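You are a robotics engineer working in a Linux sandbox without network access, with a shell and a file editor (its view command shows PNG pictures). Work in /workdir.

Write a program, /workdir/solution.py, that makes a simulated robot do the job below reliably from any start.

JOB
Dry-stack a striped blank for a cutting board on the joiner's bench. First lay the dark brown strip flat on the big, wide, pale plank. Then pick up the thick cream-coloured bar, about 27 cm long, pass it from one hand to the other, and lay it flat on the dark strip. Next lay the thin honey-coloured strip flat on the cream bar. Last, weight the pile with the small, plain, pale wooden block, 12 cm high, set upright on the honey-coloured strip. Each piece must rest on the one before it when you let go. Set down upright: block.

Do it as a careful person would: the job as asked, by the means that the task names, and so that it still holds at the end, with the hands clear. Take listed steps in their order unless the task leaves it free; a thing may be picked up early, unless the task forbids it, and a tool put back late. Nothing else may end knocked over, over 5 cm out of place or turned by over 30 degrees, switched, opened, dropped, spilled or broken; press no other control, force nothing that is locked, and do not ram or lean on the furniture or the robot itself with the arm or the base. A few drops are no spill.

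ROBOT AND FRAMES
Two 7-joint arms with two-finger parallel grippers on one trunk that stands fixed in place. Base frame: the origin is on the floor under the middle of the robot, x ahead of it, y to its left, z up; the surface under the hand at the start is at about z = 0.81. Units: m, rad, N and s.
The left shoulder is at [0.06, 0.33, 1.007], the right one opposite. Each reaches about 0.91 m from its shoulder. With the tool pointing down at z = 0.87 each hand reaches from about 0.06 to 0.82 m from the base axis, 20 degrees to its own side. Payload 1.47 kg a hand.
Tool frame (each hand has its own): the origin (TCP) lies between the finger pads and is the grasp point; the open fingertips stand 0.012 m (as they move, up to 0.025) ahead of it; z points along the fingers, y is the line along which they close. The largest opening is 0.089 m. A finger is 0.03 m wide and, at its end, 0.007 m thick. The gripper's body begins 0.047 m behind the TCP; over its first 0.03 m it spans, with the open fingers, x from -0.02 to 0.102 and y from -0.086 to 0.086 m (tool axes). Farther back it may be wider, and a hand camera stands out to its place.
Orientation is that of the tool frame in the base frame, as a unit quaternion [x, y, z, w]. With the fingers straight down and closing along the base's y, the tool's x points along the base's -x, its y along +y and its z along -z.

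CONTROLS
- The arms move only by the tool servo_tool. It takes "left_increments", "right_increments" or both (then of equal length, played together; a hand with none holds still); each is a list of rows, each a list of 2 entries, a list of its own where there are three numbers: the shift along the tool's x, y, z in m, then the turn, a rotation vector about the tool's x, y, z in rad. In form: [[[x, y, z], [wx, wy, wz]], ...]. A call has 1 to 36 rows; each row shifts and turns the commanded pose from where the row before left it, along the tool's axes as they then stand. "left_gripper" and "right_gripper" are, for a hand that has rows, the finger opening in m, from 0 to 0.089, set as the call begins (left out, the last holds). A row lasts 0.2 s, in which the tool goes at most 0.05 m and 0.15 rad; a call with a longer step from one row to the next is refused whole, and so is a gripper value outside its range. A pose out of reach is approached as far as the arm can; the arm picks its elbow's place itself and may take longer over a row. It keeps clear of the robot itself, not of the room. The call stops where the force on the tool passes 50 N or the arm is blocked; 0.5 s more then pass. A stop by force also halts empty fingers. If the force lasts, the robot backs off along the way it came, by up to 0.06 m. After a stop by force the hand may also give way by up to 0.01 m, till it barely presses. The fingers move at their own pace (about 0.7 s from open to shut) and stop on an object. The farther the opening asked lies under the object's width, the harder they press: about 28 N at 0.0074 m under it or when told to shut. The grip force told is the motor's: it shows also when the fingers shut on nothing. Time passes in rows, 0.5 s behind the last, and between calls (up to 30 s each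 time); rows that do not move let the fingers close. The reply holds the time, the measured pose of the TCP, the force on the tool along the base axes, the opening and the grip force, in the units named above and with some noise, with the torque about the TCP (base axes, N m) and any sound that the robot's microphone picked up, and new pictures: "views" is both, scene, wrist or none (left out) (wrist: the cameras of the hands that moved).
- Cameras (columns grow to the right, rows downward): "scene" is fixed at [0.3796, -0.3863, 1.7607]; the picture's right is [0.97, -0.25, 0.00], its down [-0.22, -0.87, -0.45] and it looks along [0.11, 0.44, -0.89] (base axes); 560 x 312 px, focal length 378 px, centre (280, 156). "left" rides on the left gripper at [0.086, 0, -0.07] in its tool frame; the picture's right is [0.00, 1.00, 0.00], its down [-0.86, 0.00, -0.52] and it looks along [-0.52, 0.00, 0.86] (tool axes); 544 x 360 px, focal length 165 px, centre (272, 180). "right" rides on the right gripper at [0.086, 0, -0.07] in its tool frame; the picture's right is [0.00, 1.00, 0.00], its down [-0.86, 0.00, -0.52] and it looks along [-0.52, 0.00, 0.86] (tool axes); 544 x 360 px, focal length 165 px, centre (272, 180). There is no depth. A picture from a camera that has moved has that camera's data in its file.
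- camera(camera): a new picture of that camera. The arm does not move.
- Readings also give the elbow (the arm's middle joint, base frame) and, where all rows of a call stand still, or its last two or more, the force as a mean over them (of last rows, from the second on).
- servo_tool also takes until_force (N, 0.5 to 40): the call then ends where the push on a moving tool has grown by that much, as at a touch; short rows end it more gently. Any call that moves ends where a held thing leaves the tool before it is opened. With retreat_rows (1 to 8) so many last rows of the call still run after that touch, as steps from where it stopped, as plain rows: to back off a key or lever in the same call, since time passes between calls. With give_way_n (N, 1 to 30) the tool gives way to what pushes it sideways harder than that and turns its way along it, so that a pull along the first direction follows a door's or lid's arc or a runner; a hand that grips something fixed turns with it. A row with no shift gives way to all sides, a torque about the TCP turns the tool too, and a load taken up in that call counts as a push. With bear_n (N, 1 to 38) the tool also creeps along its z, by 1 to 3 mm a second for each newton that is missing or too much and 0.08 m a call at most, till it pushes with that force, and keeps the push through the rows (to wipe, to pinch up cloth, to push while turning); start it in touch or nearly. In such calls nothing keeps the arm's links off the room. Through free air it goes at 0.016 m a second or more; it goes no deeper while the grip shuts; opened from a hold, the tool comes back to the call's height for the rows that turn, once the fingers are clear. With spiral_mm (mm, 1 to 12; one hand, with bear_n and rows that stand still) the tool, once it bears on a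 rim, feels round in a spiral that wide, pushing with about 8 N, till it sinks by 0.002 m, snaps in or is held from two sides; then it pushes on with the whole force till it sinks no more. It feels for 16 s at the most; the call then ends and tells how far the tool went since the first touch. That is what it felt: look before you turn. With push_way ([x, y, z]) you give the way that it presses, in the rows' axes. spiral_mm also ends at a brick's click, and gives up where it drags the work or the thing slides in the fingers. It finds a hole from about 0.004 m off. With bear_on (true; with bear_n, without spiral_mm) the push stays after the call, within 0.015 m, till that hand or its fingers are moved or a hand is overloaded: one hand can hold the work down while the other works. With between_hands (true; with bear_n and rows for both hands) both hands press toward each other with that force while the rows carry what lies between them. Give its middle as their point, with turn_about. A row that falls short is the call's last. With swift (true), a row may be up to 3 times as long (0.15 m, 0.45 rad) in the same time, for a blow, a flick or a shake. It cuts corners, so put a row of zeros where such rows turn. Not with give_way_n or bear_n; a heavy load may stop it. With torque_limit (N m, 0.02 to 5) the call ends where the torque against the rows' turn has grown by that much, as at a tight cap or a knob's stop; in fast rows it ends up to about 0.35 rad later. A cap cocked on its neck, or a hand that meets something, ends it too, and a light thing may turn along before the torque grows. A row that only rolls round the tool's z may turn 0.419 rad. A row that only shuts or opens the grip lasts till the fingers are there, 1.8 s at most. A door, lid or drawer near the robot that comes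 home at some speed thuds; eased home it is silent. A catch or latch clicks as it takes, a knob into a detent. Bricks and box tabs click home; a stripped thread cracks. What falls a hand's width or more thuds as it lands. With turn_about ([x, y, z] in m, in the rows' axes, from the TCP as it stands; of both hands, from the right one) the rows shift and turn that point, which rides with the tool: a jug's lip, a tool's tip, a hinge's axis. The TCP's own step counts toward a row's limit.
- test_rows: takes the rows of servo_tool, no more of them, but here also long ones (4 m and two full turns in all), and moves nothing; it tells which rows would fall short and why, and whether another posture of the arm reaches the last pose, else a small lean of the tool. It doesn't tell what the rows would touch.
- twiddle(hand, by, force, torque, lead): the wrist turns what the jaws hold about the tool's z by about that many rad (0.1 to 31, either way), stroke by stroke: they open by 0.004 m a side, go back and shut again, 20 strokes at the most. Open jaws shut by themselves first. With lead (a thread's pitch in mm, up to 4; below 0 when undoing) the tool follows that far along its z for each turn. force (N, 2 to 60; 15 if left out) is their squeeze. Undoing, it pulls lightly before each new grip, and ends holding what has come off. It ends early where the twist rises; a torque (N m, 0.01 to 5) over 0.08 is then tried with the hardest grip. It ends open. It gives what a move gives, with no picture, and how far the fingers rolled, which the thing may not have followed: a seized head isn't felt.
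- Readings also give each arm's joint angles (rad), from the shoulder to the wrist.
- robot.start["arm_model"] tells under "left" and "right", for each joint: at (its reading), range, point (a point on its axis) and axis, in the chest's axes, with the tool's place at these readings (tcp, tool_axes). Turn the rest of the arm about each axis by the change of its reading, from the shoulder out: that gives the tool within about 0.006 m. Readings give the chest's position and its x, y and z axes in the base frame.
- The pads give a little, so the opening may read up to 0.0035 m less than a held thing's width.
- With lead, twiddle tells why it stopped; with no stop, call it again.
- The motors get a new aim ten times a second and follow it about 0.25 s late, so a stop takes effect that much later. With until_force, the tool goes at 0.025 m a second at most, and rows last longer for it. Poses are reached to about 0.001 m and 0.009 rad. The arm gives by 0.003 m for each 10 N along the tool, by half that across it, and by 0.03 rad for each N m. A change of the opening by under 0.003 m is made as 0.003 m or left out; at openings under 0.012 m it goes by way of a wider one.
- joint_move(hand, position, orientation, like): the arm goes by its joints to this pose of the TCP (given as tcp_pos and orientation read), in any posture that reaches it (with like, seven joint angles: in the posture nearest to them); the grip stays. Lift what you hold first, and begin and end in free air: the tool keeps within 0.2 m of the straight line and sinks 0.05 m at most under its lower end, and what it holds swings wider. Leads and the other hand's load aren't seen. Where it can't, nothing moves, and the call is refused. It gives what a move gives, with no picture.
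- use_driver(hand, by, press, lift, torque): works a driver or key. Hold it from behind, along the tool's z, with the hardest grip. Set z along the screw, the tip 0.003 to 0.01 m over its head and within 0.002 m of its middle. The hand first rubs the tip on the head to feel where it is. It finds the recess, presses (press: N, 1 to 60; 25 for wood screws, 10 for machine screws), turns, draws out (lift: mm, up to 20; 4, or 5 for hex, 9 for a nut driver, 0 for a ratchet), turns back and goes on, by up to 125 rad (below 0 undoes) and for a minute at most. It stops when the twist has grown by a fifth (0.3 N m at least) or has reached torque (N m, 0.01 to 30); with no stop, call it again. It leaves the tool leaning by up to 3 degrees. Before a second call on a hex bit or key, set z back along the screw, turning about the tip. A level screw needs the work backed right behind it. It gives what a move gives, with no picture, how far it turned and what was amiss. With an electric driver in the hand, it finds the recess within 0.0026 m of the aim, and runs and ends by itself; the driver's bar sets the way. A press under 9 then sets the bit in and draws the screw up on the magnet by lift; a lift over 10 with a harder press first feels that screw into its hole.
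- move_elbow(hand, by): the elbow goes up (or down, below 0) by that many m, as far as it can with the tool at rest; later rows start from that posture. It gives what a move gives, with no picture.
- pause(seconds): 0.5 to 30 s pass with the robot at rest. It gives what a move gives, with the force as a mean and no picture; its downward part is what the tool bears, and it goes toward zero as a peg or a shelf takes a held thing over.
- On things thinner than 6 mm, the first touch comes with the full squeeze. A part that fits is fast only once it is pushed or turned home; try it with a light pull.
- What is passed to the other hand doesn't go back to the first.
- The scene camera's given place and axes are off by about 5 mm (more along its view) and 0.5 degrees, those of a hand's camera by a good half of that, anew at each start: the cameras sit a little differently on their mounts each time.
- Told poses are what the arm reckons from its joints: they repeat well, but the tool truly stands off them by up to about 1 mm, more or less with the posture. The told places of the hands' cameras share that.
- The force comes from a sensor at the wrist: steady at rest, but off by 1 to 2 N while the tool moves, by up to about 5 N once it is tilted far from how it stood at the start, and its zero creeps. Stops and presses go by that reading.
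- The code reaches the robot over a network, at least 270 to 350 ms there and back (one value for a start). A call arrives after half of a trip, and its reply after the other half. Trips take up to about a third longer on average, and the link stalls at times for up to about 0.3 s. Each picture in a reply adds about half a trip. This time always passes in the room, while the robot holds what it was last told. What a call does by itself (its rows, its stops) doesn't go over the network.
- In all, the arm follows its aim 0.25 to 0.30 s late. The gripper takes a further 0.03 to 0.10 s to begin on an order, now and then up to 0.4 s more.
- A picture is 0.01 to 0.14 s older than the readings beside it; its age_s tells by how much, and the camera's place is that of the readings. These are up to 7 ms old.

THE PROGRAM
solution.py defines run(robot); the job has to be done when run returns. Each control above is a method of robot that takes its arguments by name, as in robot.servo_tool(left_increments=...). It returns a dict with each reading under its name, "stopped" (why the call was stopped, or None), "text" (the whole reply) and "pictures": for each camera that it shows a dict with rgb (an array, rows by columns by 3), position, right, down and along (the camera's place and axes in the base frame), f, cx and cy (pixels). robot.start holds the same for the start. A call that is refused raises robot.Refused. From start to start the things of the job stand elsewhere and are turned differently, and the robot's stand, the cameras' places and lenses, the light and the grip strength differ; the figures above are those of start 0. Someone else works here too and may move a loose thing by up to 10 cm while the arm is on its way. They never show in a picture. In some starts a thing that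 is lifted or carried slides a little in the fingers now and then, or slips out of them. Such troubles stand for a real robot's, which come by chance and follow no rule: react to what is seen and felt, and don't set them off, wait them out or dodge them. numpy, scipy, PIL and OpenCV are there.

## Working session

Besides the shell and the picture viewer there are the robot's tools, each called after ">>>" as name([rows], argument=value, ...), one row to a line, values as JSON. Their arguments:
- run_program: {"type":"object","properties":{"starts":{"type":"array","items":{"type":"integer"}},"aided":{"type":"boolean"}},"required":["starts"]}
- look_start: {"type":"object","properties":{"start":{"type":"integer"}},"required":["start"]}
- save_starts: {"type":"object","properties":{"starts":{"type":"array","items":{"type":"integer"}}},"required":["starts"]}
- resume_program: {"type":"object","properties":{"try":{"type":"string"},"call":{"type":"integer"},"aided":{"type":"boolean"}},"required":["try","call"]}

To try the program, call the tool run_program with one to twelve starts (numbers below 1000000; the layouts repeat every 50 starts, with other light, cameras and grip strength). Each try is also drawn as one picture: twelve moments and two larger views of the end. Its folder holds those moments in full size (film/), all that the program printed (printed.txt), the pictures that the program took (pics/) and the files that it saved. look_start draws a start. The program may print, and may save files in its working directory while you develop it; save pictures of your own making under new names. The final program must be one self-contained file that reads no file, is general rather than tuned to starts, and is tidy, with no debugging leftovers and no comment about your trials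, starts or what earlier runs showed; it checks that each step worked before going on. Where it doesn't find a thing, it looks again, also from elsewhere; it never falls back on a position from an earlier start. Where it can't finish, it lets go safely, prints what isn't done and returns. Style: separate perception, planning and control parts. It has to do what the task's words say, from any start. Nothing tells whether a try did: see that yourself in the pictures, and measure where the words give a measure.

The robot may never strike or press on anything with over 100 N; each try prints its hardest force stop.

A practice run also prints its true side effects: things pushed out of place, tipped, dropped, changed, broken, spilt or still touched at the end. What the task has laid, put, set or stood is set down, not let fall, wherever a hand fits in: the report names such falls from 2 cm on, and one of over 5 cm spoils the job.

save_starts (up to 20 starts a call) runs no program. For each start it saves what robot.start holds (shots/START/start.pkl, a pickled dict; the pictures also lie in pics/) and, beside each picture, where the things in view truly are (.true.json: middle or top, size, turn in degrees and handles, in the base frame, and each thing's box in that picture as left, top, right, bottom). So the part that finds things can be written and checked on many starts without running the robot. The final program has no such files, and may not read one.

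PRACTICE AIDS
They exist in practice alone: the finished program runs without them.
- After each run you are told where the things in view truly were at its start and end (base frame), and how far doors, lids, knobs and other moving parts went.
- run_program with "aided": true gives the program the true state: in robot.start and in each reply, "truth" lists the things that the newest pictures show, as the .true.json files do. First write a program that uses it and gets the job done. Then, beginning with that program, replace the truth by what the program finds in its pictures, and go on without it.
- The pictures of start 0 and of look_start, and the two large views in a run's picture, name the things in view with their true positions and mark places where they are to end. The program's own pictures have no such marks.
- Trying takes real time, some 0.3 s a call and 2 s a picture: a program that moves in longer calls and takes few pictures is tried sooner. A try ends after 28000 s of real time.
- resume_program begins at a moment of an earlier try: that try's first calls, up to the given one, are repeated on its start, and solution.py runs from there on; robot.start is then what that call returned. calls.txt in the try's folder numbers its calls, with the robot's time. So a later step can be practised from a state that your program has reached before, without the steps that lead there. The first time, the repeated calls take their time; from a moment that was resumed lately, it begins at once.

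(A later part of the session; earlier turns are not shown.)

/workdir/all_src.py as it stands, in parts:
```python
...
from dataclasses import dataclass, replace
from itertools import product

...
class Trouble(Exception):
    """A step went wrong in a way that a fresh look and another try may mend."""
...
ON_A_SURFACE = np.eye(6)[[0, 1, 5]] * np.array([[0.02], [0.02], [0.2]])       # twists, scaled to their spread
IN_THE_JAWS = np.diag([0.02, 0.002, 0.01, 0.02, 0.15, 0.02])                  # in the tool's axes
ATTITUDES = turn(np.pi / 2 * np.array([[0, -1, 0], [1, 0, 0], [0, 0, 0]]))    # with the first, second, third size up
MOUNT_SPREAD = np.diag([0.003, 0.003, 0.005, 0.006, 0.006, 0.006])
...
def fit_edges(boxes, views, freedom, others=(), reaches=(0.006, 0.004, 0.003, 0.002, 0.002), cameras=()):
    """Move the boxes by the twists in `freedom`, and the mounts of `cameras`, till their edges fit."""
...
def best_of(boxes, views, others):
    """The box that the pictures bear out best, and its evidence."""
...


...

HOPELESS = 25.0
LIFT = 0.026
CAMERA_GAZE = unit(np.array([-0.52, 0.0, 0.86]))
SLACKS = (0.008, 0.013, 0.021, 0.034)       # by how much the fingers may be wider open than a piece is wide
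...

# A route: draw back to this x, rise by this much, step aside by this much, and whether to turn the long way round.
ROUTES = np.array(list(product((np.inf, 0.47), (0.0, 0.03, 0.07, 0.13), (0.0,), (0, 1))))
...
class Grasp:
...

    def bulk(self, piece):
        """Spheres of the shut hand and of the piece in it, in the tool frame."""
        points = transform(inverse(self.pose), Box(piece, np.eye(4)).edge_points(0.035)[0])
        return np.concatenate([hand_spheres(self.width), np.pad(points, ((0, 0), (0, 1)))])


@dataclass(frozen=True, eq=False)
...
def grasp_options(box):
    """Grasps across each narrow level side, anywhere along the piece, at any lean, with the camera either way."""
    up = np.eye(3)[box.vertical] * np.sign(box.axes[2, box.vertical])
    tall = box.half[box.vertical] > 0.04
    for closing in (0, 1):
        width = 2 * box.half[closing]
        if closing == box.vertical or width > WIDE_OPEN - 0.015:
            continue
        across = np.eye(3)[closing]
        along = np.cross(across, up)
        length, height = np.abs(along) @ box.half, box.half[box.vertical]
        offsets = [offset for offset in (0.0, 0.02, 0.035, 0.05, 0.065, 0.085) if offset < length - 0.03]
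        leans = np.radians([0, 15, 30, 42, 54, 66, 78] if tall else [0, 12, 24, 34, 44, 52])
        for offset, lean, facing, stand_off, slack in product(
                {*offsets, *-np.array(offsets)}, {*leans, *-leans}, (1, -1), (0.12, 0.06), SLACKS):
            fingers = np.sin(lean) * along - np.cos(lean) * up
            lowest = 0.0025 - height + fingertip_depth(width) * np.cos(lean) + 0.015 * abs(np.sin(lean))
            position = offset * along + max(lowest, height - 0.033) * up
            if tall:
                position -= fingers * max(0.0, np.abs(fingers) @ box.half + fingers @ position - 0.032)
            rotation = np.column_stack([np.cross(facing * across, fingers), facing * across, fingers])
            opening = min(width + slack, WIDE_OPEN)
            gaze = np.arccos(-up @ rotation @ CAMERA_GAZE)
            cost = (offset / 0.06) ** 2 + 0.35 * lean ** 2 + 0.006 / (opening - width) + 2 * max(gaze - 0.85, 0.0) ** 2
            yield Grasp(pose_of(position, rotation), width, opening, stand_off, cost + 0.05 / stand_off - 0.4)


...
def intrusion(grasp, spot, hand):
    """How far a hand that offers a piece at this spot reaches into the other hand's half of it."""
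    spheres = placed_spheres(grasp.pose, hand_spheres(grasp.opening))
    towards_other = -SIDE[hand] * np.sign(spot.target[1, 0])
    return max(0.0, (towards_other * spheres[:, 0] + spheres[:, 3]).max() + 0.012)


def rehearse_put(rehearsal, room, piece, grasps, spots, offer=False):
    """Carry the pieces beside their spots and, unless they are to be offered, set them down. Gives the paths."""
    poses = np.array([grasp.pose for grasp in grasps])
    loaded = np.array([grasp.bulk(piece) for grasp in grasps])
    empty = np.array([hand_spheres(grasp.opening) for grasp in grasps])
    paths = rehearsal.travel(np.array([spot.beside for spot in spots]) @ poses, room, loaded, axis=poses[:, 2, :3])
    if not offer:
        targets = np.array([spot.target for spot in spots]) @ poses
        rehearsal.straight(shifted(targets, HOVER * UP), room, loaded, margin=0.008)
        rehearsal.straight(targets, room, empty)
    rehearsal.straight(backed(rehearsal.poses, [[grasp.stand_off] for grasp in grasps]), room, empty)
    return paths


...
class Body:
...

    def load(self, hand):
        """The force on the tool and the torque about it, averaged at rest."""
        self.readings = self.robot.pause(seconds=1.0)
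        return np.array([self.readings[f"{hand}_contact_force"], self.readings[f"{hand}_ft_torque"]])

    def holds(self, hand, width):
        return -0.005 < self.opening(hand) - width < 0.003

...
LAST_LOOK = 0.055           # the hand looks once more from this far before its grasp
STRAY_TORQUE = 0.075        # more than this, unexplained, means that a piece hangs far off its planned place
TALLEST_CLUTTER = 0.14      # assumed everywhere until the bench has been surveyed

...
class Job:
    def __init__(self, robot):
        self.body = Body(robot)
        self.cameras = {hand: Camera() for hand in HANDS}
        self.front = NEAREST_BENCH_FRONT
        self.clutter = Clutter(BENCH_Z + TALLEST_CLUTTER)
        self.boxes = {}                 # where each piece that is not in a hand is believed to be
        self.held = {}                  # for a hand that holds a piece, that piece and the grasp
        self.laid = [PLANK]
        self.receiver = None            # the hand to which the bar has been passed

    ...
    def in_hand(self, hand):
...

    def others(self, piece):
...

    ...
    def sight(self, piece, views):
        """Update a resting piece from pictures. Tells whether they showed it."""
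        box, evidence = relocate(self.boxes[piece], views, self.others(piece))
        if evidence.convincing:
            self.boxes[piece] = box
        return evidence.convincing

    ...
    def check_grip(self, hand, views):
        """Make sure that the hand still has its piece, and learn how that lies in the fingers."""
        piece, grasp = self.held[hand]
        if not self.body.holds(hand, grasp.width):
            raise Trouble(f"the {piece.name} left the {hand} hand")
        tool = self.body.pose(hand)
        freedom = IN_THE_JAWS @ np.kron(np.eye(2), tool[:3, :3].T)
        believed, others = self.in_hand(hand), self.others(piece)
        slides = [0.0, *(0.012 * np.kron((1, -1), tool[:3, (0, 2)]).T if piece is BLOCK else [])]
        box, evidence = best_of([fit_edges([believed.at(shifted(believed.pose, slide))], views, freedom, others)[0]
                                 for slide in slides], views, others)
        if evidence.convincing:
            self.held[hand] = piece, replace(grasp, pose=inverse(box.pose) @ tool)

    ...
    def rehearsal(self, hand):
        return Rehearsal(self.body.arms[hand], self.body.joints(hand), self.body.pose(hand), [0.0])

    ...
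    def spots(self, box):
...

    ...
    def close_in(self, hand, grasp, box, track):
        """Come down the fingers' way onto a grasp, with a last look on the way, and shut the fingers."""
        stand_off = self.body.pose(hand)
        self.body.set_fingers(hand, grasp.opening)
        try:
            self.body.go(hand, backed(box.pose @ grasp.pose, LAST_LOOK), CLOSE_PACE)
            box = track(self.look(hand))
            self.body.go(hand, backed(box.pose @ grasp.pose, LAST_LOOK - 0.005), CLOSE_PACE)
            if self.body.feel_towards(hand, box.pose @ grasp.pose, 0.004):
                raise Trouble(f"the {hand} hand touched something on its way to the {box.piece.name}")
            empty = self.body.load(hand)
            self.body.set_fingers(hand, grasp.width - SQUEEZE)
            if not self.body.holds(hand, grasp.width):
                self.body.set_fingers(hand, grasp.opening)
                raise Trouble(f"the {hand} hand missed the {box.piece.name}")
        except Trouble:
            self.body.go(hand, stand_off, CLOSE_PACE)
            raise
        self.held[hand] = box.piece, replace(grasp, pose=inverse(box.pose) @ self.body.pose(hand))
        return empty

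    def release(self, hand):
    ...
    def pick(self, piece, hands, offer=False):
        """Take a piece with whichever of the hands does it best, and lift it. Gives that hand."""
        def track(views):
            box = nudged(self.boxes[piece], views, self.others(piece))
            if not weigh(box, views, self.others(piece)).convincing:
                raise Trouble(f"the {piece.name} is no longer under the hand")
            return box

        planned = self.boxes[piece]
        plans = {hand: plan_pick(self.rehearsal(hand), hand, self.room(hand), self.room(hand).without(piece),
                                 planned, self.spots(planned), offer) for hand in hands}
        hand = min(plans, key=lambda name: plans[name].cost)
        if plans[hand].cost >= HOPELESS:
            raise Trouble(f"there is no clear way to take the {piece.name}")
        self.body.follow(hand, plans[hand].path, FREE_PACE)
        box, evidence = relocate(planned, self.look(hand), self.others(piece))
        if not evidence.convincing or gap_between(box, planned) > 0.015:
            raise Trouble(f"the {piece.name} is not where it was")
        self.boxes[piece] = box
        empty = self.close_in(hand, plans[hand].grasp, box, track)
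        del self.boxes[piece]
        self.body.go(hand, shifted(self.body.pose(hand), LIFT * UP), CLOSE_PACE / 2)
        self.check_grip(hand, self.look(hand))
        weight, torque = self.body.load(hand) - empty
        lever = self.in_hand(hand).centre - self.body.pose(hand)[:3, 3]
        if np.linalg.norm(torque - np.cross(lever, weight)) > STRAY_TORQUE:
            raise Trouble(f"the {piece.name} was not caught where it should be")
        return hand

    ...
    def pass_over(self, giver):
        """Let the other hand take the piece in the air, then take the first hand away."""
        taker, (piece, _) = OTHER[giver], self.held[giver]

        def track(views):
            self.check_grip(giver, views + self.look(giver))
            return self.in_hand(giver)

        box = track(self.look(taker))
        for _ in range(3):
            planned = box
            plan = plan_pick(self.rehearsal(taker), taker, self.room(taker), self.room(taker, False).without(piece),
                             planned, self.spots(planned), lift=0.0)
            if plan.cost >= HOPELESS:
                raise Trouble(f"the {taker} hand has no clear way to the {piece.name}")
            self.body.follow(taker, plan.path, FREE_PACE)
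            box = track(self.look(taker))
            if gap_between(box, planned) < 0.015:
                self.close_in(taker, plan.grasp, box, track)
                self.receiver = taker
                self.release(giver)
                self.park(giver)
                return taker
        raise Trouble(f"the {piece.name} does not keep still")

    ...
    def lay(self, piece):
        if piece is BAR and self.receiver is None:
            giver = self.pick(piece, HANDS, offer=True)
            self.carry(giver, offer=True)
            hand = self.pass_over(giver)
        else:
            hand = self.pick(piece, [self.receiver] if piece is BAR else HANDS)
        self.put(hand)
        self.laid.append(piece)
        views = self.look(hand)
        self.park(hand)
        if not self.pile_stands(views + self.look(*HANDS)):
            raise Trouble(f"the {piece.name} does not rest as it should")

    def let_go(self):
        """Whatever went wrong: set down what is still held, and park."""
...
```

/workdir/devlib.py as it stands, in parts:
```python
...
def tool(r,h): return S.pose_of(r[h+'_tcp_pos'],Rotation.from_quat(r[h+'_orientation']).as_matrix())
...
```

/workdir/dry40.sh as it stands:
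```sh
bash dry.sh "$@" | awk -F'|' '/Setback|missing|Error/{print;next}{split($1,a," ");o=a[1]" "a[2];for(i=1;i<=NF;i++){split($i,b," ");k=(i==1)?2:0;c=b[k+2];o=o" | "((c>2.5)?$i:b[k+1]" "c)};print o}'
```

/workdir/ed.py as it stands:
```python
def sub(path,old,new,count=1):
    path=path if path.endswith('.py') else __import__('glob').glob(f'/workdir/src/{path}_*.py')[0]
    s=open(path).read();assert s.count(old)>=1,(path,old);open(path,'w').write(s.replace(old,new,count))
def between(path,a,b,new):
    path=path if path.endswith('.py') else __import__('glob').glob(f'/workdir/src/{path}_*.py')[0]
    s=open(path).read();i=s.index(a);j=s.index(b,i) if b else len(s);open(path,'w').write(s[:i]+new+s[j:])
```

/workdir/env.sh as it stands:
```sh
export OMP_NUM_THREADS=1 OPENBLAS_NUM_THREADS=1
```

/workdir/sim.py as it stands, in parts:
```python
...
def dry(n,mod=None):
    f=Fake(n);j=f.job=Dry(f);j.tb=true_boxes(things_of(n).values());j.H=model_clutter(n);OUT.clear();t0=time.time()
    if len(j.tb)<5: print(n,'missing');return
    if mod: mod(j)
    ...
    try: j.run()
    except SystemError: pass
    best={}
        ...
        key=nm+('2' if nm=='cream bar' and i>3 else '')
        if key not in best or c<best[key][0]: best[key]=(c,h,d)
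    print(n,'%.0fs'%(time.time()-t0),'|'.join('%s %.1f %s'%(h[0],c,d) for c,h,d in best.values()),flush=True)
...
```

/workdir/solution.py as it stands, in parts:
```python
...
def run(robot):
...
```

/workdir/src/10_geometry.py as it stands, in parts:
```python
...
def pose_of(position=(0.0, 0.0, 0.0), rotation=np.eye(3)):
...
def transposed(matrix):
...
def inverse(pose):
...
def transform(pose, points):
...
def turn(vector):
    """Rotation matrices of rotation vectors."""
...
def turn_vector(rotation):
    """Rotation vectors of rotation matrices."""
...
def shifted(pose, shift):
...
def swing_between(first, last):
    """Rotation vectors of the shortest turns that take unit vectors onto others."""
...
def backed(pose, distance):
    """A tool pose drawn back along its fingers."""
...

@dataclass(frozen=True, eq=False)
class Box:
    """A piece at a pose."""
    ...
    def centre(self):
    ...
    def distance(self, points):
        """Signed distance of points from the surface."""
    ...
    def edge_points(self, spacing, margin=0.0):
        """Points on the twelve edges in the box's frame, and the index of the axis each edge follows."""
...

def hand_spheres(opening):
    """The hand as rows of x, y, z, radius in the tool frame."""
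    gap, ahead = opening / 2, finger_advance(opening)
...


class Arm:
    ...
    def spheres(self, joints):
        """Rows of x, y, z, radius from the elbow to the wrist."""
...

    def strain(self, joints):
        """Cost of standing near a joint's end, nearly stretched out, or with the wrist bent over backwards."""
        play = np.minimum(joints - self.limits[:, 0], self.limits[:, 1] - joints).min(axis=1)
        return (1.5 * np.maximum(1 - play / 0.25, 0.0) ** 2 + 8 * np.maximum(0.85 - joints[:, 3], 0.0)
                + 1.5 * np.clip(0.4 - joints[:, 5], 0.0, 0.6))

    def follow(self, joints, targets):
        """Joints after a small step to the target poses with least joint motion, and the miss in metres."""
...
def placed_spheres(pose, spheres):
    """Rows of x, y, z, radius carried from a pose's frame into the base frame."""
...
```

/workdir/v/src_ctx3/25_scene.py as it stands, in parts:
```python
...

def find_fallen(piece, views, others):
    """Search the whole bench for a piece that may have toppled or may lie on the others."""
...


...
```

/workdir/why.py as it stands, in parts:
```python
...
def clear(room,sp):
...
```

```bash
cd /workdir && . ./env.sh; python3 - <<'E'
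from ed import *
between('30','# A route: draw back','@dataclass(frozen=True, eq=False)\nclass Grasp','''SCOUTING = [(0.47, 0.07)]                                               # first routes draw back to an x, and rise
SEARCHING = list(product((np.inf, 0.52, 0.44), (0.0, 0.03, 0.07, 0.13)))
WAYPOINT_SPREAD = np.array([0.04, 0.04, 0.02, 0.15, 0.08, 0.08, 0.08])  # position, share of the turn made, extra tilt


class Room:
    """What one arm has to keep clear of."""

    def __init__(self, front, clutter, boxes, robot_spheres):
        self.clutter, self.boxes, self.robot_spheres = clutter, list(boxes), np.float32(robot_spheres)
        self.rack, self.wall = front + RACK_SETBACK, front + BENCH_DEPTH

    def without(self, piece):
        room = copy(self)
        room.boxes = [box for box in self.boxes if box.piece is not piece]
        return room

    def robot_distance(self, points):
        centres, radii = self.robot_spheres[:, :3], self.robot_spheres[:, 3]
        powers = (centres ** 2).sum(axis=1) - (radii + 0.04) ** 2 - np.float32(2 * points.reshape(-1, 3)) @ centres.T
        nearest = powers.argmin(axis=1).reshape(points.shape[:-1])
        return np.linalg.norm(points - centres[nearest], axis=-1) - radii[nearest]

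    def crowding(self, spheres, margin):
        """Cost of each set of spheres. A sphere wants room by its size, and `margin` at the least."""
        points, radii = spheres[..., :3], spheres[..., 3]
        x, z = points[..., 0], points[..., 2]
        solid = z - BENCH_Z
        for box in self.boxes:
            low = z - radii < box.top + 0.03
            solid[low] = np.minimum(solid[low], box.distance(points[low]))
        rack = np.hypot(np.maximum(self.rack - x, 0.0), np.maximum(RACK_Z - z, 0.0))
        clutter = np.minimum(self.clutter.distance(points), self.wall - x)
        *tight, near = ((1 - (distance - radii) / wanted).max(axis=-1, initial=0.0) for distance, wanted in (
            (solid, np.clip(0.6 * radii, margin, 0.03)), (rack, 0.015), (self.robot_distance(points), 0.02),
            (clutter, 0.03)))
        return sum(2 * share ** 2 + 30 * np.maximum(share - 1, 0.0) for share in tight) + 1.5 * near ** 4


def straight_paths(starts, goals, steps=4):
    shares = np.linspace(0.0, 1.0, steps + 1)
    turns = turn_vector(transposed(starts[:, :3, :3]) @ goals[:, :3, :3])
    return pose_of(starts[:, None, :3, 3] + shares[:, None] * (goals - starts)[:, None, :3, 3],
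                   starts[:, None, :3, :3] @ turn(shares[:, None] * turns[:, None]))


def plain_routes(starts, goals, limit, rise):
    """Six waypoints each: rise, draw back, cross over while turning, reach out, come down."""
    routes = np.zeros((len(goals), 6, 7))
    routes[:, :3, :3], routes[:, 3:, :3], routes[:, 3:, 3] = starts[:, None, :3, 3], goals[:, None, :3, 3], 1.0
    routes[:, 1:5, 2] = np.maximum(routes[:, 1:5, 2], routes[..., 2].min(axis=1, keepdims=True) + rise)
    routes[:, 2:4, 0] = np.minimum(routes[:, 2:4, 0], limit)
    return routes


def varied(routes, count, rng):
    """Variants of each route, with a run of its inner waypoints moved at random."""
    shape = (len(routes), count, 1)
    first, last = np.sort(rng.integers(1, 5, (2, *shape)), axis=0)
    moved = (np.arange(6) >= first) & (np.arange(6) <= last)
    moves = rng.normal(size=(*shape, 7)) * (rng.random((*shape, 7)) < 0.4) * 3.0 ** rng.uniform(-1, 1, (*shape, 1))
    return routes[:, None] + moved[..., None] * moves * WAYPOINT_SPREAD


def route_paths(starts, goals, axes, long_way, routes, spacing):
    """Evenly spaced poses along routes. The tool turns about one of its own axes while that axis swings over."""
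    starts, goals = starts[:, :3, :3], goals[:, :3, :3]
    swing = swing_between((starts @ axes[..., None])[..., 0], (goals @ axes[..., None])[..., 0])
    twist = np.sum(turn_vector(transposed(starts) @ turn(-swing) @ goals) * axes, axis=-1)
    twist = (twist - long_way * 2 * np.pi * np.sign(twist))[:, None] * axes
    legs = np.diff(routes, axis=1)
    turning = np.linalg.norm(np.hstack([swing, twist]), axis=1, keepdims=True) * np.abs(legs[..., 3])
    efforts = np.linalg.norm(legs[..., :3], axis=2) + 0.12 * (turning + np.linalg.norm(legs[..., 4:], axis=2)) + 1e-9
    marks = np.cumsum(efforts, axis=1)
    reached = np.linspace(0.0, marks[:, -1], int(np.median(marks[:, -1]) / spacing) + 4, axis=1)
    points = routes[:, :1] + np.clip(1 + (reached[..., None] - marks[:, None]) / efforts[:, None], 0.0, 1.0) @ legs
    share = points[..., 3:4]
    return pose_of(points[..., :3], turn(points[..., 4:]) @ turn(share * swing[:, None]) @ starts[:, None]
                   @ turn(share * twist[:, None]))


class Rehearsal:
    """Many imagined copies of one arm, each making its own moves and summing their cost."""

    def __init__(self, arm, joints, poses, costs):
        self.arm, self.joints, self.poses, self.costs = arm, np.array(joints), np.array(poses), np.array(costs, float)

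    def take(self, index):
        return Rehearsal(self.arm, self.joints[index], self.poses[index], self.costs[index])

    def along(self, paths, room, bulk, margin, bounds=HOPELESS):
        """Follow the paths; `bulk` has for each copy the spheres of hand and load in the tool frame.

        A copy gives up when its cost passes its bound, and pays for the steps that it leaves out.
        """
        worst = np.zeros(len(paths))
        for step in range(1, paths.shape[1]):
            live = self.costs + worst < bounds
            self.costs[~live] += 1.0
            if not live.any():
                continue
            poses = paths[live, step]
            joints, miss = self.arm.follow(self.joints[live], poses)
            crowding = 0.0 if room is None else room.crowding(
                np.hstack([placed_spheres(poses, bulk[live]), self.arm.spheres(joints)]), margin)
            way = (np.linalg.norm(poses[:, :3, 3] - paths[live, step - 1, :3, 3], axis=1)
                   + 0.06 * np.abs(joints - self.joints[live]).sum(axis=1))
            self.costs[live] += way * (0.5 + 3 * crowding)
            worst[live] = np.maximum(worst[live], 0.5 * crowding + self.arm.strain(joints, miss))
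            self.joints[live] = joints
        self.costs, self.poses = self.costs + worst, paths[:, -1]

    def straight(self, goals, room, bulk, margin=0.003):
        self.along(straight_paths(self.poses, goals), room, bulk, margin)

    def travel(self, goals, room, bulk, rounds, axes=UP, ways=(0, 1)):
        """Go to the goals, turning the short or the long way round, by routes that are bettered round by round.

        With no rounds the way is only scouted: it tests the arm's joints, but not the room. Gives the paths.
        """
        count, rng = len(goals), np.random.default_rng(0)
        before, axes = self.take(slice(None)), np.broadcast_to(axes, (count, 3))
        routes = np.stack([plain_routes(self.poses, goals, *kind) for kind in (SEARCHING if rounds else SCOUTING)], 1)
        ways = np.broadcast_to(ways, (count, np.shape(ways)[-1]))
        routes, ways = np.repeat(routes, ways.shape[1], axis=1), np.tile(ways, routes.shape[1])
        self.costs, self.poses = np.full(count, np.inf), goals
        paths, best_routes, best_ways = [None] * count, routes[:, 0].copy(), ways[:, 0].copy()
        for _ in range(rounds + 1):
            index = np.repeat(np.arange(count), routes.shape[1])
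            trials, routes, ways = before.take(index), routes.reshape(-1, 6, 7), ways.ravel()
            tried = route_paths(trials.poses, goals[index], axes[index], ways, routes, 0.025 if rounds else 0.06)
            trials.along(tried, room if rounds else None, bulk[index], 0.02, np.minimum(self.costs[index], HOPELESS))
            for k, best in enumerate(trials.costs.reshape(count, -1).argmin(axis=1) + np.searchsorted(index, range(count))):
                if trials.costs[best] <= self.costs[k]:
                    self.costs[k], self.joints[k] = trials.costs[best], trials.joints[best]
                    paths[k], best_routes[k], best_ways[k] = tried[best], routes[best], ways[best]
            if (self.costs - before.costs).max() < 0.8:
                break
            routes, ways = varied(best_routes, 32, rng), np.repeat(best_ways, 32)
        return paths


''')
sub('10','''    def strain(self, joints):
        """Cost of standing near a joint's end, nearly stretched out, or with the wrist bent over backwards."""''','''    def strain(self, joints, miss):
        """Cost of standing near a joint's end, stretched out, with the wrist bent backwards, or off the goal."""''')
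sub('10','''0.0, 0.6))''','''0.0, 0.6) + 2000 * np.maximum(miss - 0.002, 0.0))''')
sub('30','(0.0, 0.02, 0.035, 0.05, 0.065, 0.085) if offset < length - 0.03]','(0.0, 0.02, 0.035, 0.05, 0.065, 0.085, 0.1) if offset < length - 0.018]')
between('30','def rehearse_put',None,'''def rehearse_put(rehearsal, room, piece, grasps, spots, offer, rounds):
    """Carry the pieces beside their spots and, unless they are to be offered, set them down. Gives the paths."""
    poses = np.array([grasp.pose for grasp in grasps])
    loaded = np.array([grasp.bulk(piece) for grasp in grasps])
    empty = np.array([hand_spheres(grasp.opening) for grasp in grasps])
    paths = rehearsal.travel(np.array([spot.beside for spot in spots]) @ poses, room, loaded, rounds, poses[:, 2, :3])
    if not offer:
        targets = np.array([spot.target for spot in spots]) @ poses
        rehearsal.straight(shifted(targets, HOVER * UP), room, loaded, margin=0.008)
        rehearsal.straight(targets, room, empty)
    rehearsal.straight(backed(rehearsal.poses, [[grasp.stand_off] for grasp in grasps]), room, empty)
    return paths


@dataclass(frozen=True, eq=False)
class Plan:
    """A rehearsed move: its cost, its first path, and the grasp that it was rehearsed with."""
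    cost: float
    path: np.ndarray = None
    grasp: Grasp = None


def plan_travel(start, room, goals):
    """The way of an empty hand to one of the goals; the earlier ones are preferred."""
    rehearsal = start.take([0] * len(goals))
    rehearsal.costs += np.arange(len(goals))
    paths = rehearsal.travel(np.array(goals), room, np.array([hand_spheres(WIDE_OPEN)] * len(goals)), rounds=8)
    return Plan(rehearsal.costs.min(), paths[rehearsal.costs.argmin()])


def plan_put(start, hand, room, piece, grasp, spots, offer=False):
    def rehearse(chosen, rounds):
        rehearsal = start.take([0] * len(chosen))
        rehearsal.costs += [spots[k].cost + offer * intrusion(grasp, spots[k], hand) for k in chosen]
        paths = rehearse_put(rehearsal, room, piece, [grasp] * len(chosen), [spots[k] for k in chosen], offer, rounds)
        return rehearsal.costs, paths

    costs, paths = rehearse(np.argsort(rehearse(range(len(spots)), 0)[0])[:4], 16)
    return Plan(costs.min(), paths[costs.argmin()], grasp)


def plan_pick(start, hand, room, later_room, box, spots, tried, offer=False, lift=LIFT, to_beat=HOPELESS):
    """The best grasp for taking a piece to one of the spots, and the path to where the hand looks at it.

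    Grasps are sifted thrice: by the hand's room alone, by scouting with the arm, and by a full rehearsal.
    Those like the tool poses in `tried` count as worse.
    """
    def at_a_glance(poses, room):
        wrists = np.linalg.norm(backed(poses, 0.247)[:, :3, 3] - start.arm.shoulder, axis=1)
        return room.crowding(placed_spheres(poses, bulk), 0.003) + 100 * ((wrists > 0.715) | (wrists < 0.15))

    def rehearse(chosen, rounds):
        which, where, long_way = np.unravel_index(chosen, guesses.shape)
        rehearsal = start.take([0] * len(chosen))
        rehearsal.costs += costs[which, where]
        paths = rehearsal.travel(stand_offs[which], room, bulk[which], rounds, ways=long_way[:, None])
        rehearsal.straight(holds[which], room, bulk[which])
        rehearsal.straight(shifted(rehearsal.poses, lift * UP), later_room, bulk[which])
        rehearse_put(rehearsal, later_room, box.piece, [grasps[k] for k in which], [spots[k] for k in where],
                     offer, rounds)
        return [Plan(*parts) for parts in zip(rehearsal.costs, paths, [grasps[k] for k in which])]

    grasps = list(grasp_options(box))
    poses = np.array([grasp.pose for grasp in grasps])
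    bulk = np.array([hand_spheres(grasp.opening) for grasp in grasps])
    holds = box.pose @ poses
    stand_offs = backed(holds, [[grasp.stand_off] for grasp in grasps])
    costs = np.array([[grasp.cost + spot.cost + (offer and intrusion(grasp, spot, hand)) for spot in spots]
                      for grasp in grasps])
    for pose in tried:
        costs += 2 * np.exp(-np.linalg.norm((holds - pose) * (4, 4, 4, 30), axis=(1, 2)))[:, None]
    guesses = costs + (at_a_glance(holds, room) + at_a_glance(stand_offs, room))[:, None] + np.column_stack(
        [at_a_glance((spot.beside if offer else spot.target) @ poses, later_room) for spot in spots])
    by_opening = guesses.reshape(-1, len(SLACKS), len(spots))
    by_opening[by_opening > by_opening.min(axis=1, keepdims=True)] = np.inf
    guesses = np.dstack([guesses, guesses])                 # turning the short way round, and the long way

    scouted = np.full(guesses.size, np.inf)
    for batch in np.array_split(np.argsort(guesses, axis=None, kind="stable"), guesses.size // 200 + 1):
        if guesses.flat[batch[0]] > min(to_beat, scouted.min() + 1.0):
            break
        scouted[batch] = [plan.cost for plan in rehearse(batch, 0)]
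    best = Plan(to_beat)
    for batch in np.argsort(scouted)[:24].reshape(-1, 4):
        if scouted[batch[0]] > best.cost - 0.6:
            break
        best = min([best, *rehearse(batch, 8)], key=lambda plan: plan.cost)
    return best

''')
sub('30','''    """How far a hand that offers a piece at this spot reaches into the other hand's half of it."""''','''    """Cost of a hand that offers a piece at this spot reaching into the other hand's half of it."""''')
sub('30','    return max(0.0, (towards_other','    return 300 * max(0.0, (towards_other')
sub('50','Rehearsal(self.body.arms[hand], self.body.joints(hand), self.body.pose(hand), [0.0])','Rehearsal(self.body.arms[hand], [self.body.joints(hand)], [self.body.pose(hand)], [0.0])')
sub('50','''        plans = {hand: plan_pick(self.rehearsal(hand), hand, self.room(hand), self.room(hand).without(piece),
                                 planned, self.spots(planned), offer) for hand in hands}
        hand = min(plans, key=lambda name: plans[name].cost)
        if plans[hand].cost >= HOPELESS:
            raise Trouble(f"there is no clear way to take the {piece.name}")
        self.body.follow(hand, plans[hand].path, FREE_PACE)
''','''        hand, plan = None, Plan(HOPELESS)
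        for option in sorted(hands, key=lambda name: -SIDE[name] * planned.centre[1]):
            room = self.room(option)
            rival = plan_pick(self.rehearsal(option), option, room, room.without(piece), planned, self.spots(planned),
                              self.tried, offer, to_beat=plan.cost)
            if rival.grasp:
                hand, plan = option, rival
        if hand is None:
            raise Trouble(f"there is no clear way to take the {piece.name}")
        self.tried.append(planned.pose @ plan.grasp.pose)
        self.body.follow(hand, plan.path, FREE_PACE)
''')
sub('50','''        empty = self.close_in(hand, plans[hand].grasp, box, track)''','''        self.close_in(hand, plan.grasp, box, track)''')
sub('50','''        weight, torque = self.body.load(hand) - empty
        lever = self.in_hand(hand).centre - self.body.pose(hand)[:3, 3]
        if np.linalg.norm(torque - np.cross(lever, weight)) > STRAY_TORQUE:
            raise Trouble(f"the {piece.name} was not caught where it should be")
''','')
sub('50','            empty = self.body.load(hand)\n','')
sub('50','        return empty\n','')
between('50','STRAY_TORQUE','TALLEST_CLUTTER = ','')
between('40','    def load(','    def holds','')
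sub('50','planned, self.spots(planned), lift=0.0)\n            if plan.cost >= HOPELESS:','planned, self.spots(planned), self.tried, lift=0.0)\n            if not plan.grasp:')
sub('50','''            self.body.follow(taker, plan.path, FREE_PACE)''','''            self.tried.append(planned.pose @ plan.grasp.pose)
            self.body.follow(taker, plan.path, FREE_PACE)''')
sub('50','''        self.receiver = None ''','''        self.tried = []                 # tool poses of the grasps tried for the piece whose turn it is
        self.receiver = None ''')
sub('50','''            raise Trouble(f"the {piece.name} does not rest as it should")
''','''            raise Trouble(f"the {piece.name} does not rest as it should")
        self.tried.clear()
''')
sub('sim.py',"        if key not in best or c<best[key][0]:","        if d and (key not in best or c<best[key][0]):")
E
cat dry.sh; python3 sim.py 14
```

```text
. ./env.sh; n=$#; h=$(( (n+1)/2 )); A=$(echo "$@" | cut -d' ' -f1-$h); B=$(echo "$@" | cut -d' ' -f$((h+1))-)
python3 sim.py $A > s1.txt 2>&1 &  python3 sim.py $B > s2.txt 2>&1; wait; cat s1.txt s2.txt
14 57s r 1.3 w50+13 off+0 lean0 hd0 cam-|r 2.4 w60+29 off+50 lean24 hd-11 camU|l 1.1 w60+29 off-20 lean24 hd-91 camU|r 3.8 w50+34 off-35 lean34 hd90 camU|l 1.6 w70+19 off+0 lean30 hd10 camT
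('dark strip', 'right', np.float64(1.3180864826912175), 'w50+13 off+0 lean0 hd0 cam-', 4.539283990859985)
('dark strip', 'left', np.float64(1.3180864826912175), None, 4.252103805541992)
('cream bar', 'right', np.float64(2.355299146836146), 'w60+29 off+50 lean24 hd-11 camU', 6.55656886100769)
('cream bar', 'left', np.float64(2.355299146836146), None, 2.5124337673187256)
('cream bar', 'left', np.float64(1.0764753723386749), 'w60+29 off-20 lean24 hd-91 camU', 2.604570150375366)
('honey strip', 'right', np.float64(3.802781148371658), 'w50+34 off-35 lean34 hd90 camU', 6.6486656665802)
('honey strip', 'left', np.float64(3.802781148371658), None, 1.1396088600158691)
('block', 'left', np.float64(1.6364374072791281), 'w70+19 off+0 lean30 hd10 camT', 1.5498712062835693)
('block', 'right', np.float64(1.6364374072791281), None, 1.0914373397827148)
820 82 [array([ 0.6 , -0.65, -0.87,  1.97, -0.48,  1.62, -2.28]), array([ 0.89, -0.83, -0.64,  2.15, -0.46,  1.69, -1.9 ])]
```

```bash
cd /workdir && . ./env.sh; bash dry40.sh 25 38 10 26 1 30 22 20 31 7; cat > t5.py <<'E'
from sim import *
import cProfile,pstats
cProfile.run("dry(14)",'v/p');pstats.Stats('v/p').sort_stats('cumtime').print_stats(28)
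E
python3 t5.py | cut -c1-130
```

```text
25 53s | r 1.0 | r 2.2 | l 1.2 | l 5.0 w50+21 off-100 lean52 hd-92 camT | r 4.8 w70+19 off+0 lean54 hd5 camU
38 61s | r 1.1 | r 1.9 | l 1.2 | r 18.1 w50+21 off+85 lean34 hd92 camU | r 5.5 w70+8 off+0 lean78 hd11 camT
10 47s | r 1.3 | r 2.2 | l 1.2 | r 1.2 | r 2.5
26 54s | r 1.3 | r 2.0 | l 1.3 | r 2.3 | l 2.4
1 51s | r 1.3 | r 2.3 | l 1.2 | r 2.2 | l 1.6
30 60s | r 1.3 | r 1.8 | l 1.2 | l 1.9 | r 4.6 w40+21 off-9 lean78 hd1 camT
22 43s | r 1.0 | r 1.8 | l 1.2 | r 1.4 | l 2.0
20 56s | r 1.1 | r 1.9 | l 1.3 | l 3.3 w50+34 off+35 lean34 hd-87 camU | l 1.2
31 98s | r 1.0 | r 2.4 | l 1.2 | r 6.4 w50+34 off-50 lean34 hd90 camT | r 1.5
7 80s | r 1.3 | r 1.8 | l 1.3 | l 4.0 w50+34 off+20 lean34 hd-58 camU | l 1.0
14 73s r 1.3 w50+13 off+0 lean0 hd0 cam-|r 2.4 w60+29 off+50 lean24 hd-11 camU|l 1.1 w60+29 off-20 lean24 hd-91 camU|r 3.8 w50+34 
Fri Dec 25 00:52:20 2026    v/p

         10909684 function calls (10881475 primitive calls) in 97.201 seconds

   Ordered by: cumulative time
   List reduced from 524 to 28 due to restriction <28>

   ncalls  tottime  percall  cumtime  percall filename:lineno(function)
      313    1.302    0.004   50.371    0.161 /workdir/all_src.py:896(along)
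       85    0.085    0.001   46.886    0.552 /workdir/all_src.py:921(travel)
       38    0.030    0.001   45.430    1.196 /workdir/all_src.py:1017(rehearse_put)
        9    0.007    0.001   43.326    4.814 /workdir/sim.py:59(plan_pick)
        9    0.118    0.013   43.319    4.813 /workdir/all_src.py:1058(plan_pick)
        4    0.001    0.000   40.469   10.117 /workdir/all_src.py:1368(pick)
       28    0.018    0.001   32.286    1.153 /workdir/all_src.py:1068(rehearse)
     4740    4.145    0.001   24.784    0.005 /workdir/all_src.py:829(crowding)
     6486    7.357    0.001   24.252    0.004 /workdir/all_src.py:281(follow)
        5    0.000    0.000   24.207    4.841 /workdir/all_src.py:1398(carry)
        5    0.000    0.000   24.003    4.801 /workdir/all_src.py:1047(plan_put)
       10    0.000    0.000   24.003    2.400 /workdir/all_src.py:1048(rehearse)
     4740    8.497    0.002   12.744    0.003 /workdir/all_src.py:823(robot_distance)
    24508    4.962    0.000    8.901    0.000 /workdir/all_src.py:259(links)
     4629    0.170    0.000    7.439    0.002 /workdir/all_src.py:957(bulk)
     4629    0.856    0.000    5.490    0.001 /workdir/all_src.py:193(edge_points)
      160    0.002    0.000    4.997    0.031 /workdir/all_src.py:918(straight)
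       62    0.008    0.000    4.680    0.075 /workdir/all_src.py:1064(at_a_glance)
    51960    3.666    0.000    4.012    0.000 /workdir/all_src.py:74(transform)
        1    0.000    0.000    3.759    3.759 /workdir/all_src.py:1406(pass_over)
    16857    0.939    0.000    3.601    0.000 /workdir/all_src.py:971(grasp_options)
    18463    1.946    0.000    3.426    0.000 /workdir/all_src.py:178(distance)
       19    0.001    0.000    3.330    0.175 /workdir/all_src.py:1039(plan_travel)
     4711    0.320    0.000    2.992    0.001 /workdir/all_src.py:270(spheres)
```

```bash
cd /workdir && . ./env.sh; python3 - <<'E'
from ed import *
between('30','        count, rng = len(goals)','@dataclass(frozen=True, eq=False)\nclass Grasp','''        before, rng = self.take(slice(None)), np.random.default_rng(0)
        active, axes = np.arange(len(goals)), np.broadcast_to(axes, (len(goals), 3))
        routes = np.stack([plain_routes(self.poses, goals, *kind) for kind in (SEARCHING if rounds else SCOUTING)], 1)
        ways = np.broadcast_to(ways, (len(goals), np.shape(ways)[-1]))
        routes, ways = np.repeat(routes, ways.shape[1], axis=1), np.tile(ways, routes.shape[1])
        self.costs, self.poses = np.full(len(goals), np.inf), goals
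        paths, best_routes, best_ways = [None] * len(goals), routes[:, 0].copy(), ways[:, 0].copy()
        for _ in range(rounds + 1):
            index = np.repeat(active, routes.shape[1])
            trials, routes, ways = before.take(index), routes.reshape(-1, 6, 7), ways.ravel()
            tried = route_paths(trials.poses, goals[index], axes[index], ways, routes, 0.025 if rounds else 0.06)
            trials.along(tried, room if rounds else None, bulk[index], 0.02, np.minimum(self.costs[index], HOPELESS))
            winners = trials.costs.reshape(len(active), -1).argmin(axis=1) + np.searchsorted(index, active)
            for k, best in zip(active, winners):
                if trials.costs[best] <= self.costs[k]:
                    self.costs[k], self.joints[k] = trials.costs[best], trials.joints[best]
                    paths[k], best_routes[k], best_ways[k] = tried[best], routes[best], ways[best]
            active = np.flatnonzero(before.costs + FREE_TRAVEL < min(self.costs.min(), HOPELESS))
            if not len(active):
                break
            variants = 96 // len(active) + 1
            routes, ways = varied(best_routes[active], variants, rng), np.repeat(best_ways[active], variants)
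        return paths


''')
sub('30','HOPELESS = 25.0\n','HOPELESS = 25.0\nFREE_TRAVEL = 0.7           # about what a journey costs with nothing in its way\n')
sub('30','''
    def bulk(self, piece):
        """Spheres of the shut hand and of the piece in it, in the tool frame."""
        points = transform(inverse(self.pose), Box(piece, np.eye(4)).edge_points(0.035)[0])
        return np.concatenate([hand_spheres(self.width), np.pad(points, ((0, 0), (0, 1)))])
''','')
sub('30','''    loaded = np.array([grasp.bulk(piece) for grasp in grasps])
''','''    rim = np.pad(Box(piece, np.eye(4)).edge_points(0.035)[0], ((0, 0), (0, 1)))
    loaded = np.hstack([[hand_spheres(grasp.width) for grasp in grasps], placed_spheres(inverse(poses), rim)])
''')
sub('10','def hand_spheres(opening):','@cache\ndef hand_spheres(opening):')
sub('00','from itertools','from functools import cache\nfrom itertools')
sub('30','[:4], 16)','[:4], 12)')

# lengthwise estimates only from good views
sub('20','IN_THE_JAWS = np.diag([0.02, 0.002, 0.01, 0.02, 0.15, 0.02])                  # in the tool\'s axes\n','')
sub('25','''def find_fallen''','''def gripped(box, tool, views, others):
    """A held box corrected for sliding and tipping between the pads, and its evidence.

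    A strip's ends show too poorly from the hand to tell a slide along it, and it lies as safely with one.
    """
    across, lengthwise = tool[:3, 1], box.axes[:, np.argmax(box.half)]
    sideways, play = np.cross(across, lengthwise), 0.01 if box.piece is BLOCK else 0.001
    freedom = np.kron(np.eye(2), [across, lengthwise, sideways]) * [[0.002], [play], [0.01], [0.15], [0.02], [0.02]]
    slides = [0.0, *(0.012 * np.kron([[1], [-1]], [lengthwise, sideways]) if box.piece is BLOCK else [])]
    return best_of([fit_edges([box.at(shifted(box.pose, slide))], views, freedom, others)[0] for slide in slides],
                   views, others)


def find_fallen''')
between('50','        freedom = IN_THE_JAWS','        if evidence.convincing:\n            self.held','        box, evidence = gripped(self.in_hand(hand), tool, views, self.others(piece))\n')
E
python3 sim.py 14; sed -n 1,30p src/25_scene.py
```

```text
14 34s r 1.3 w50+13 off+0 lean0 hd0 cam-|r 2.4 w60+29 off+50 lean24 hd-11 camU|l 1.1 w60+29 off-20 lean24 hd-91 camU|r 4.0 w50+34 off-35 lean34 hd90 camU|l 1.6 w70+19 off+0 lean30 hd10 camT
('dark strip', 'right', np.float64(1.3180864826912175), 'w50+13 off+0 lean0 hd0 cam-', 3.4052164554595947)
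('dark strip', 'left', np.float64(1.3180864826912175), None, 2.9302337169647217)
('cream bar', 'right', np.float64(2.396833894337594), 'w60+29 off+50 lean24 hd-11 camU', 2.931234121322632)
('cream bar', 'left', np.float64(2.396833894337594), None, 1.204439401626587)
('cream bar', 'left', np.float64(1.0921567569532211), 'w60+29 off-20 lean24 hd-91 camU', 2.329133987426758)
('honey strip', 'right', np.float64(3.9964132296163575), 'w50+34 off-35 lean34 hd90 camU', 6.950035095214844)
('honey strip', 'left', np.float64(3.9964132296163575), None, 1.2672173976898193)
('block', 'left', np.float64(1.636437407276795), 'w70+19 off+0 lean30 hd10 camT', 1.5425455570220947)
('block', 'right', np.float64(1.636437407276795), None, 0.7375121116638184)
828 82 [array([ 0.6 , -0.65, -0.87,  1.97, -0.48,  1.62, -2.28]), array([ 0.89, -0.83, -0.64,  2.15, -0.46,  1.69, -1.9 ])]
def settled(box, others):
    """The box as it would come to rest, at its place and heading, on the bench and on the others."""
    order = [axis for axis in range(3) if axis != box.vertical]
    level = box.level_axes
    spans = [np.linspace(-1, 1, int(box.half[axis] / 0.002)) * (box.half[axis] - 0.003) for axis in order]
    under = np.array(list(product(*spans))) @ level.T[order]
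    floor = np.full(len(under), BENCH_Z)
    for other in others:
        if other.top < box.bottom + 0.05:
            at_its_height = (box.centre + under) * (1, 1, 0) + other.centre[2] * UP
            floor = np.where(other.distance(at_its_height) < 0, np.maximum(floor, other.top), floor)
    plane = optimize.linprog(UP, A_ub=-(under + UP), b_ub=-floor, bounds=(None, None)).x
    normal = unit(np.append(-plane[:2], 1.0))
    height = plane[2] + box.half[box.vertical] / normal[2]
    return box.at(pose_of((*box.centre[:2], height), turn(swing_between(UP, normal)) @ level))


def relocate(box, views, others, radius=0.13):
    """Find a box again where it was, or pushed some way over the same surface."""
    reach = radius + np.hypot(*np.sort(box.half)[1:])
    area = [(middle - reach, middle + reach) for middle in box.centre[:2]]
    stayed = refine(box, views, others)
    moved, evidence = search(box.piece, views, others, area, ATTITUDES[box.vertical], box.bottom, count=3)
    if evidence.score > 1.2 * weigh(stayed, views, others).score and gap_between(moved, box) < radius + 0.02:
        return moved.named_like(box), evidence
    return stayed, weigh(stayed, views, others)


def nudged(box, views, others):
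    """A resting box corrected from close by, where its far end is too aslant to tell its place lengthwise."""
```

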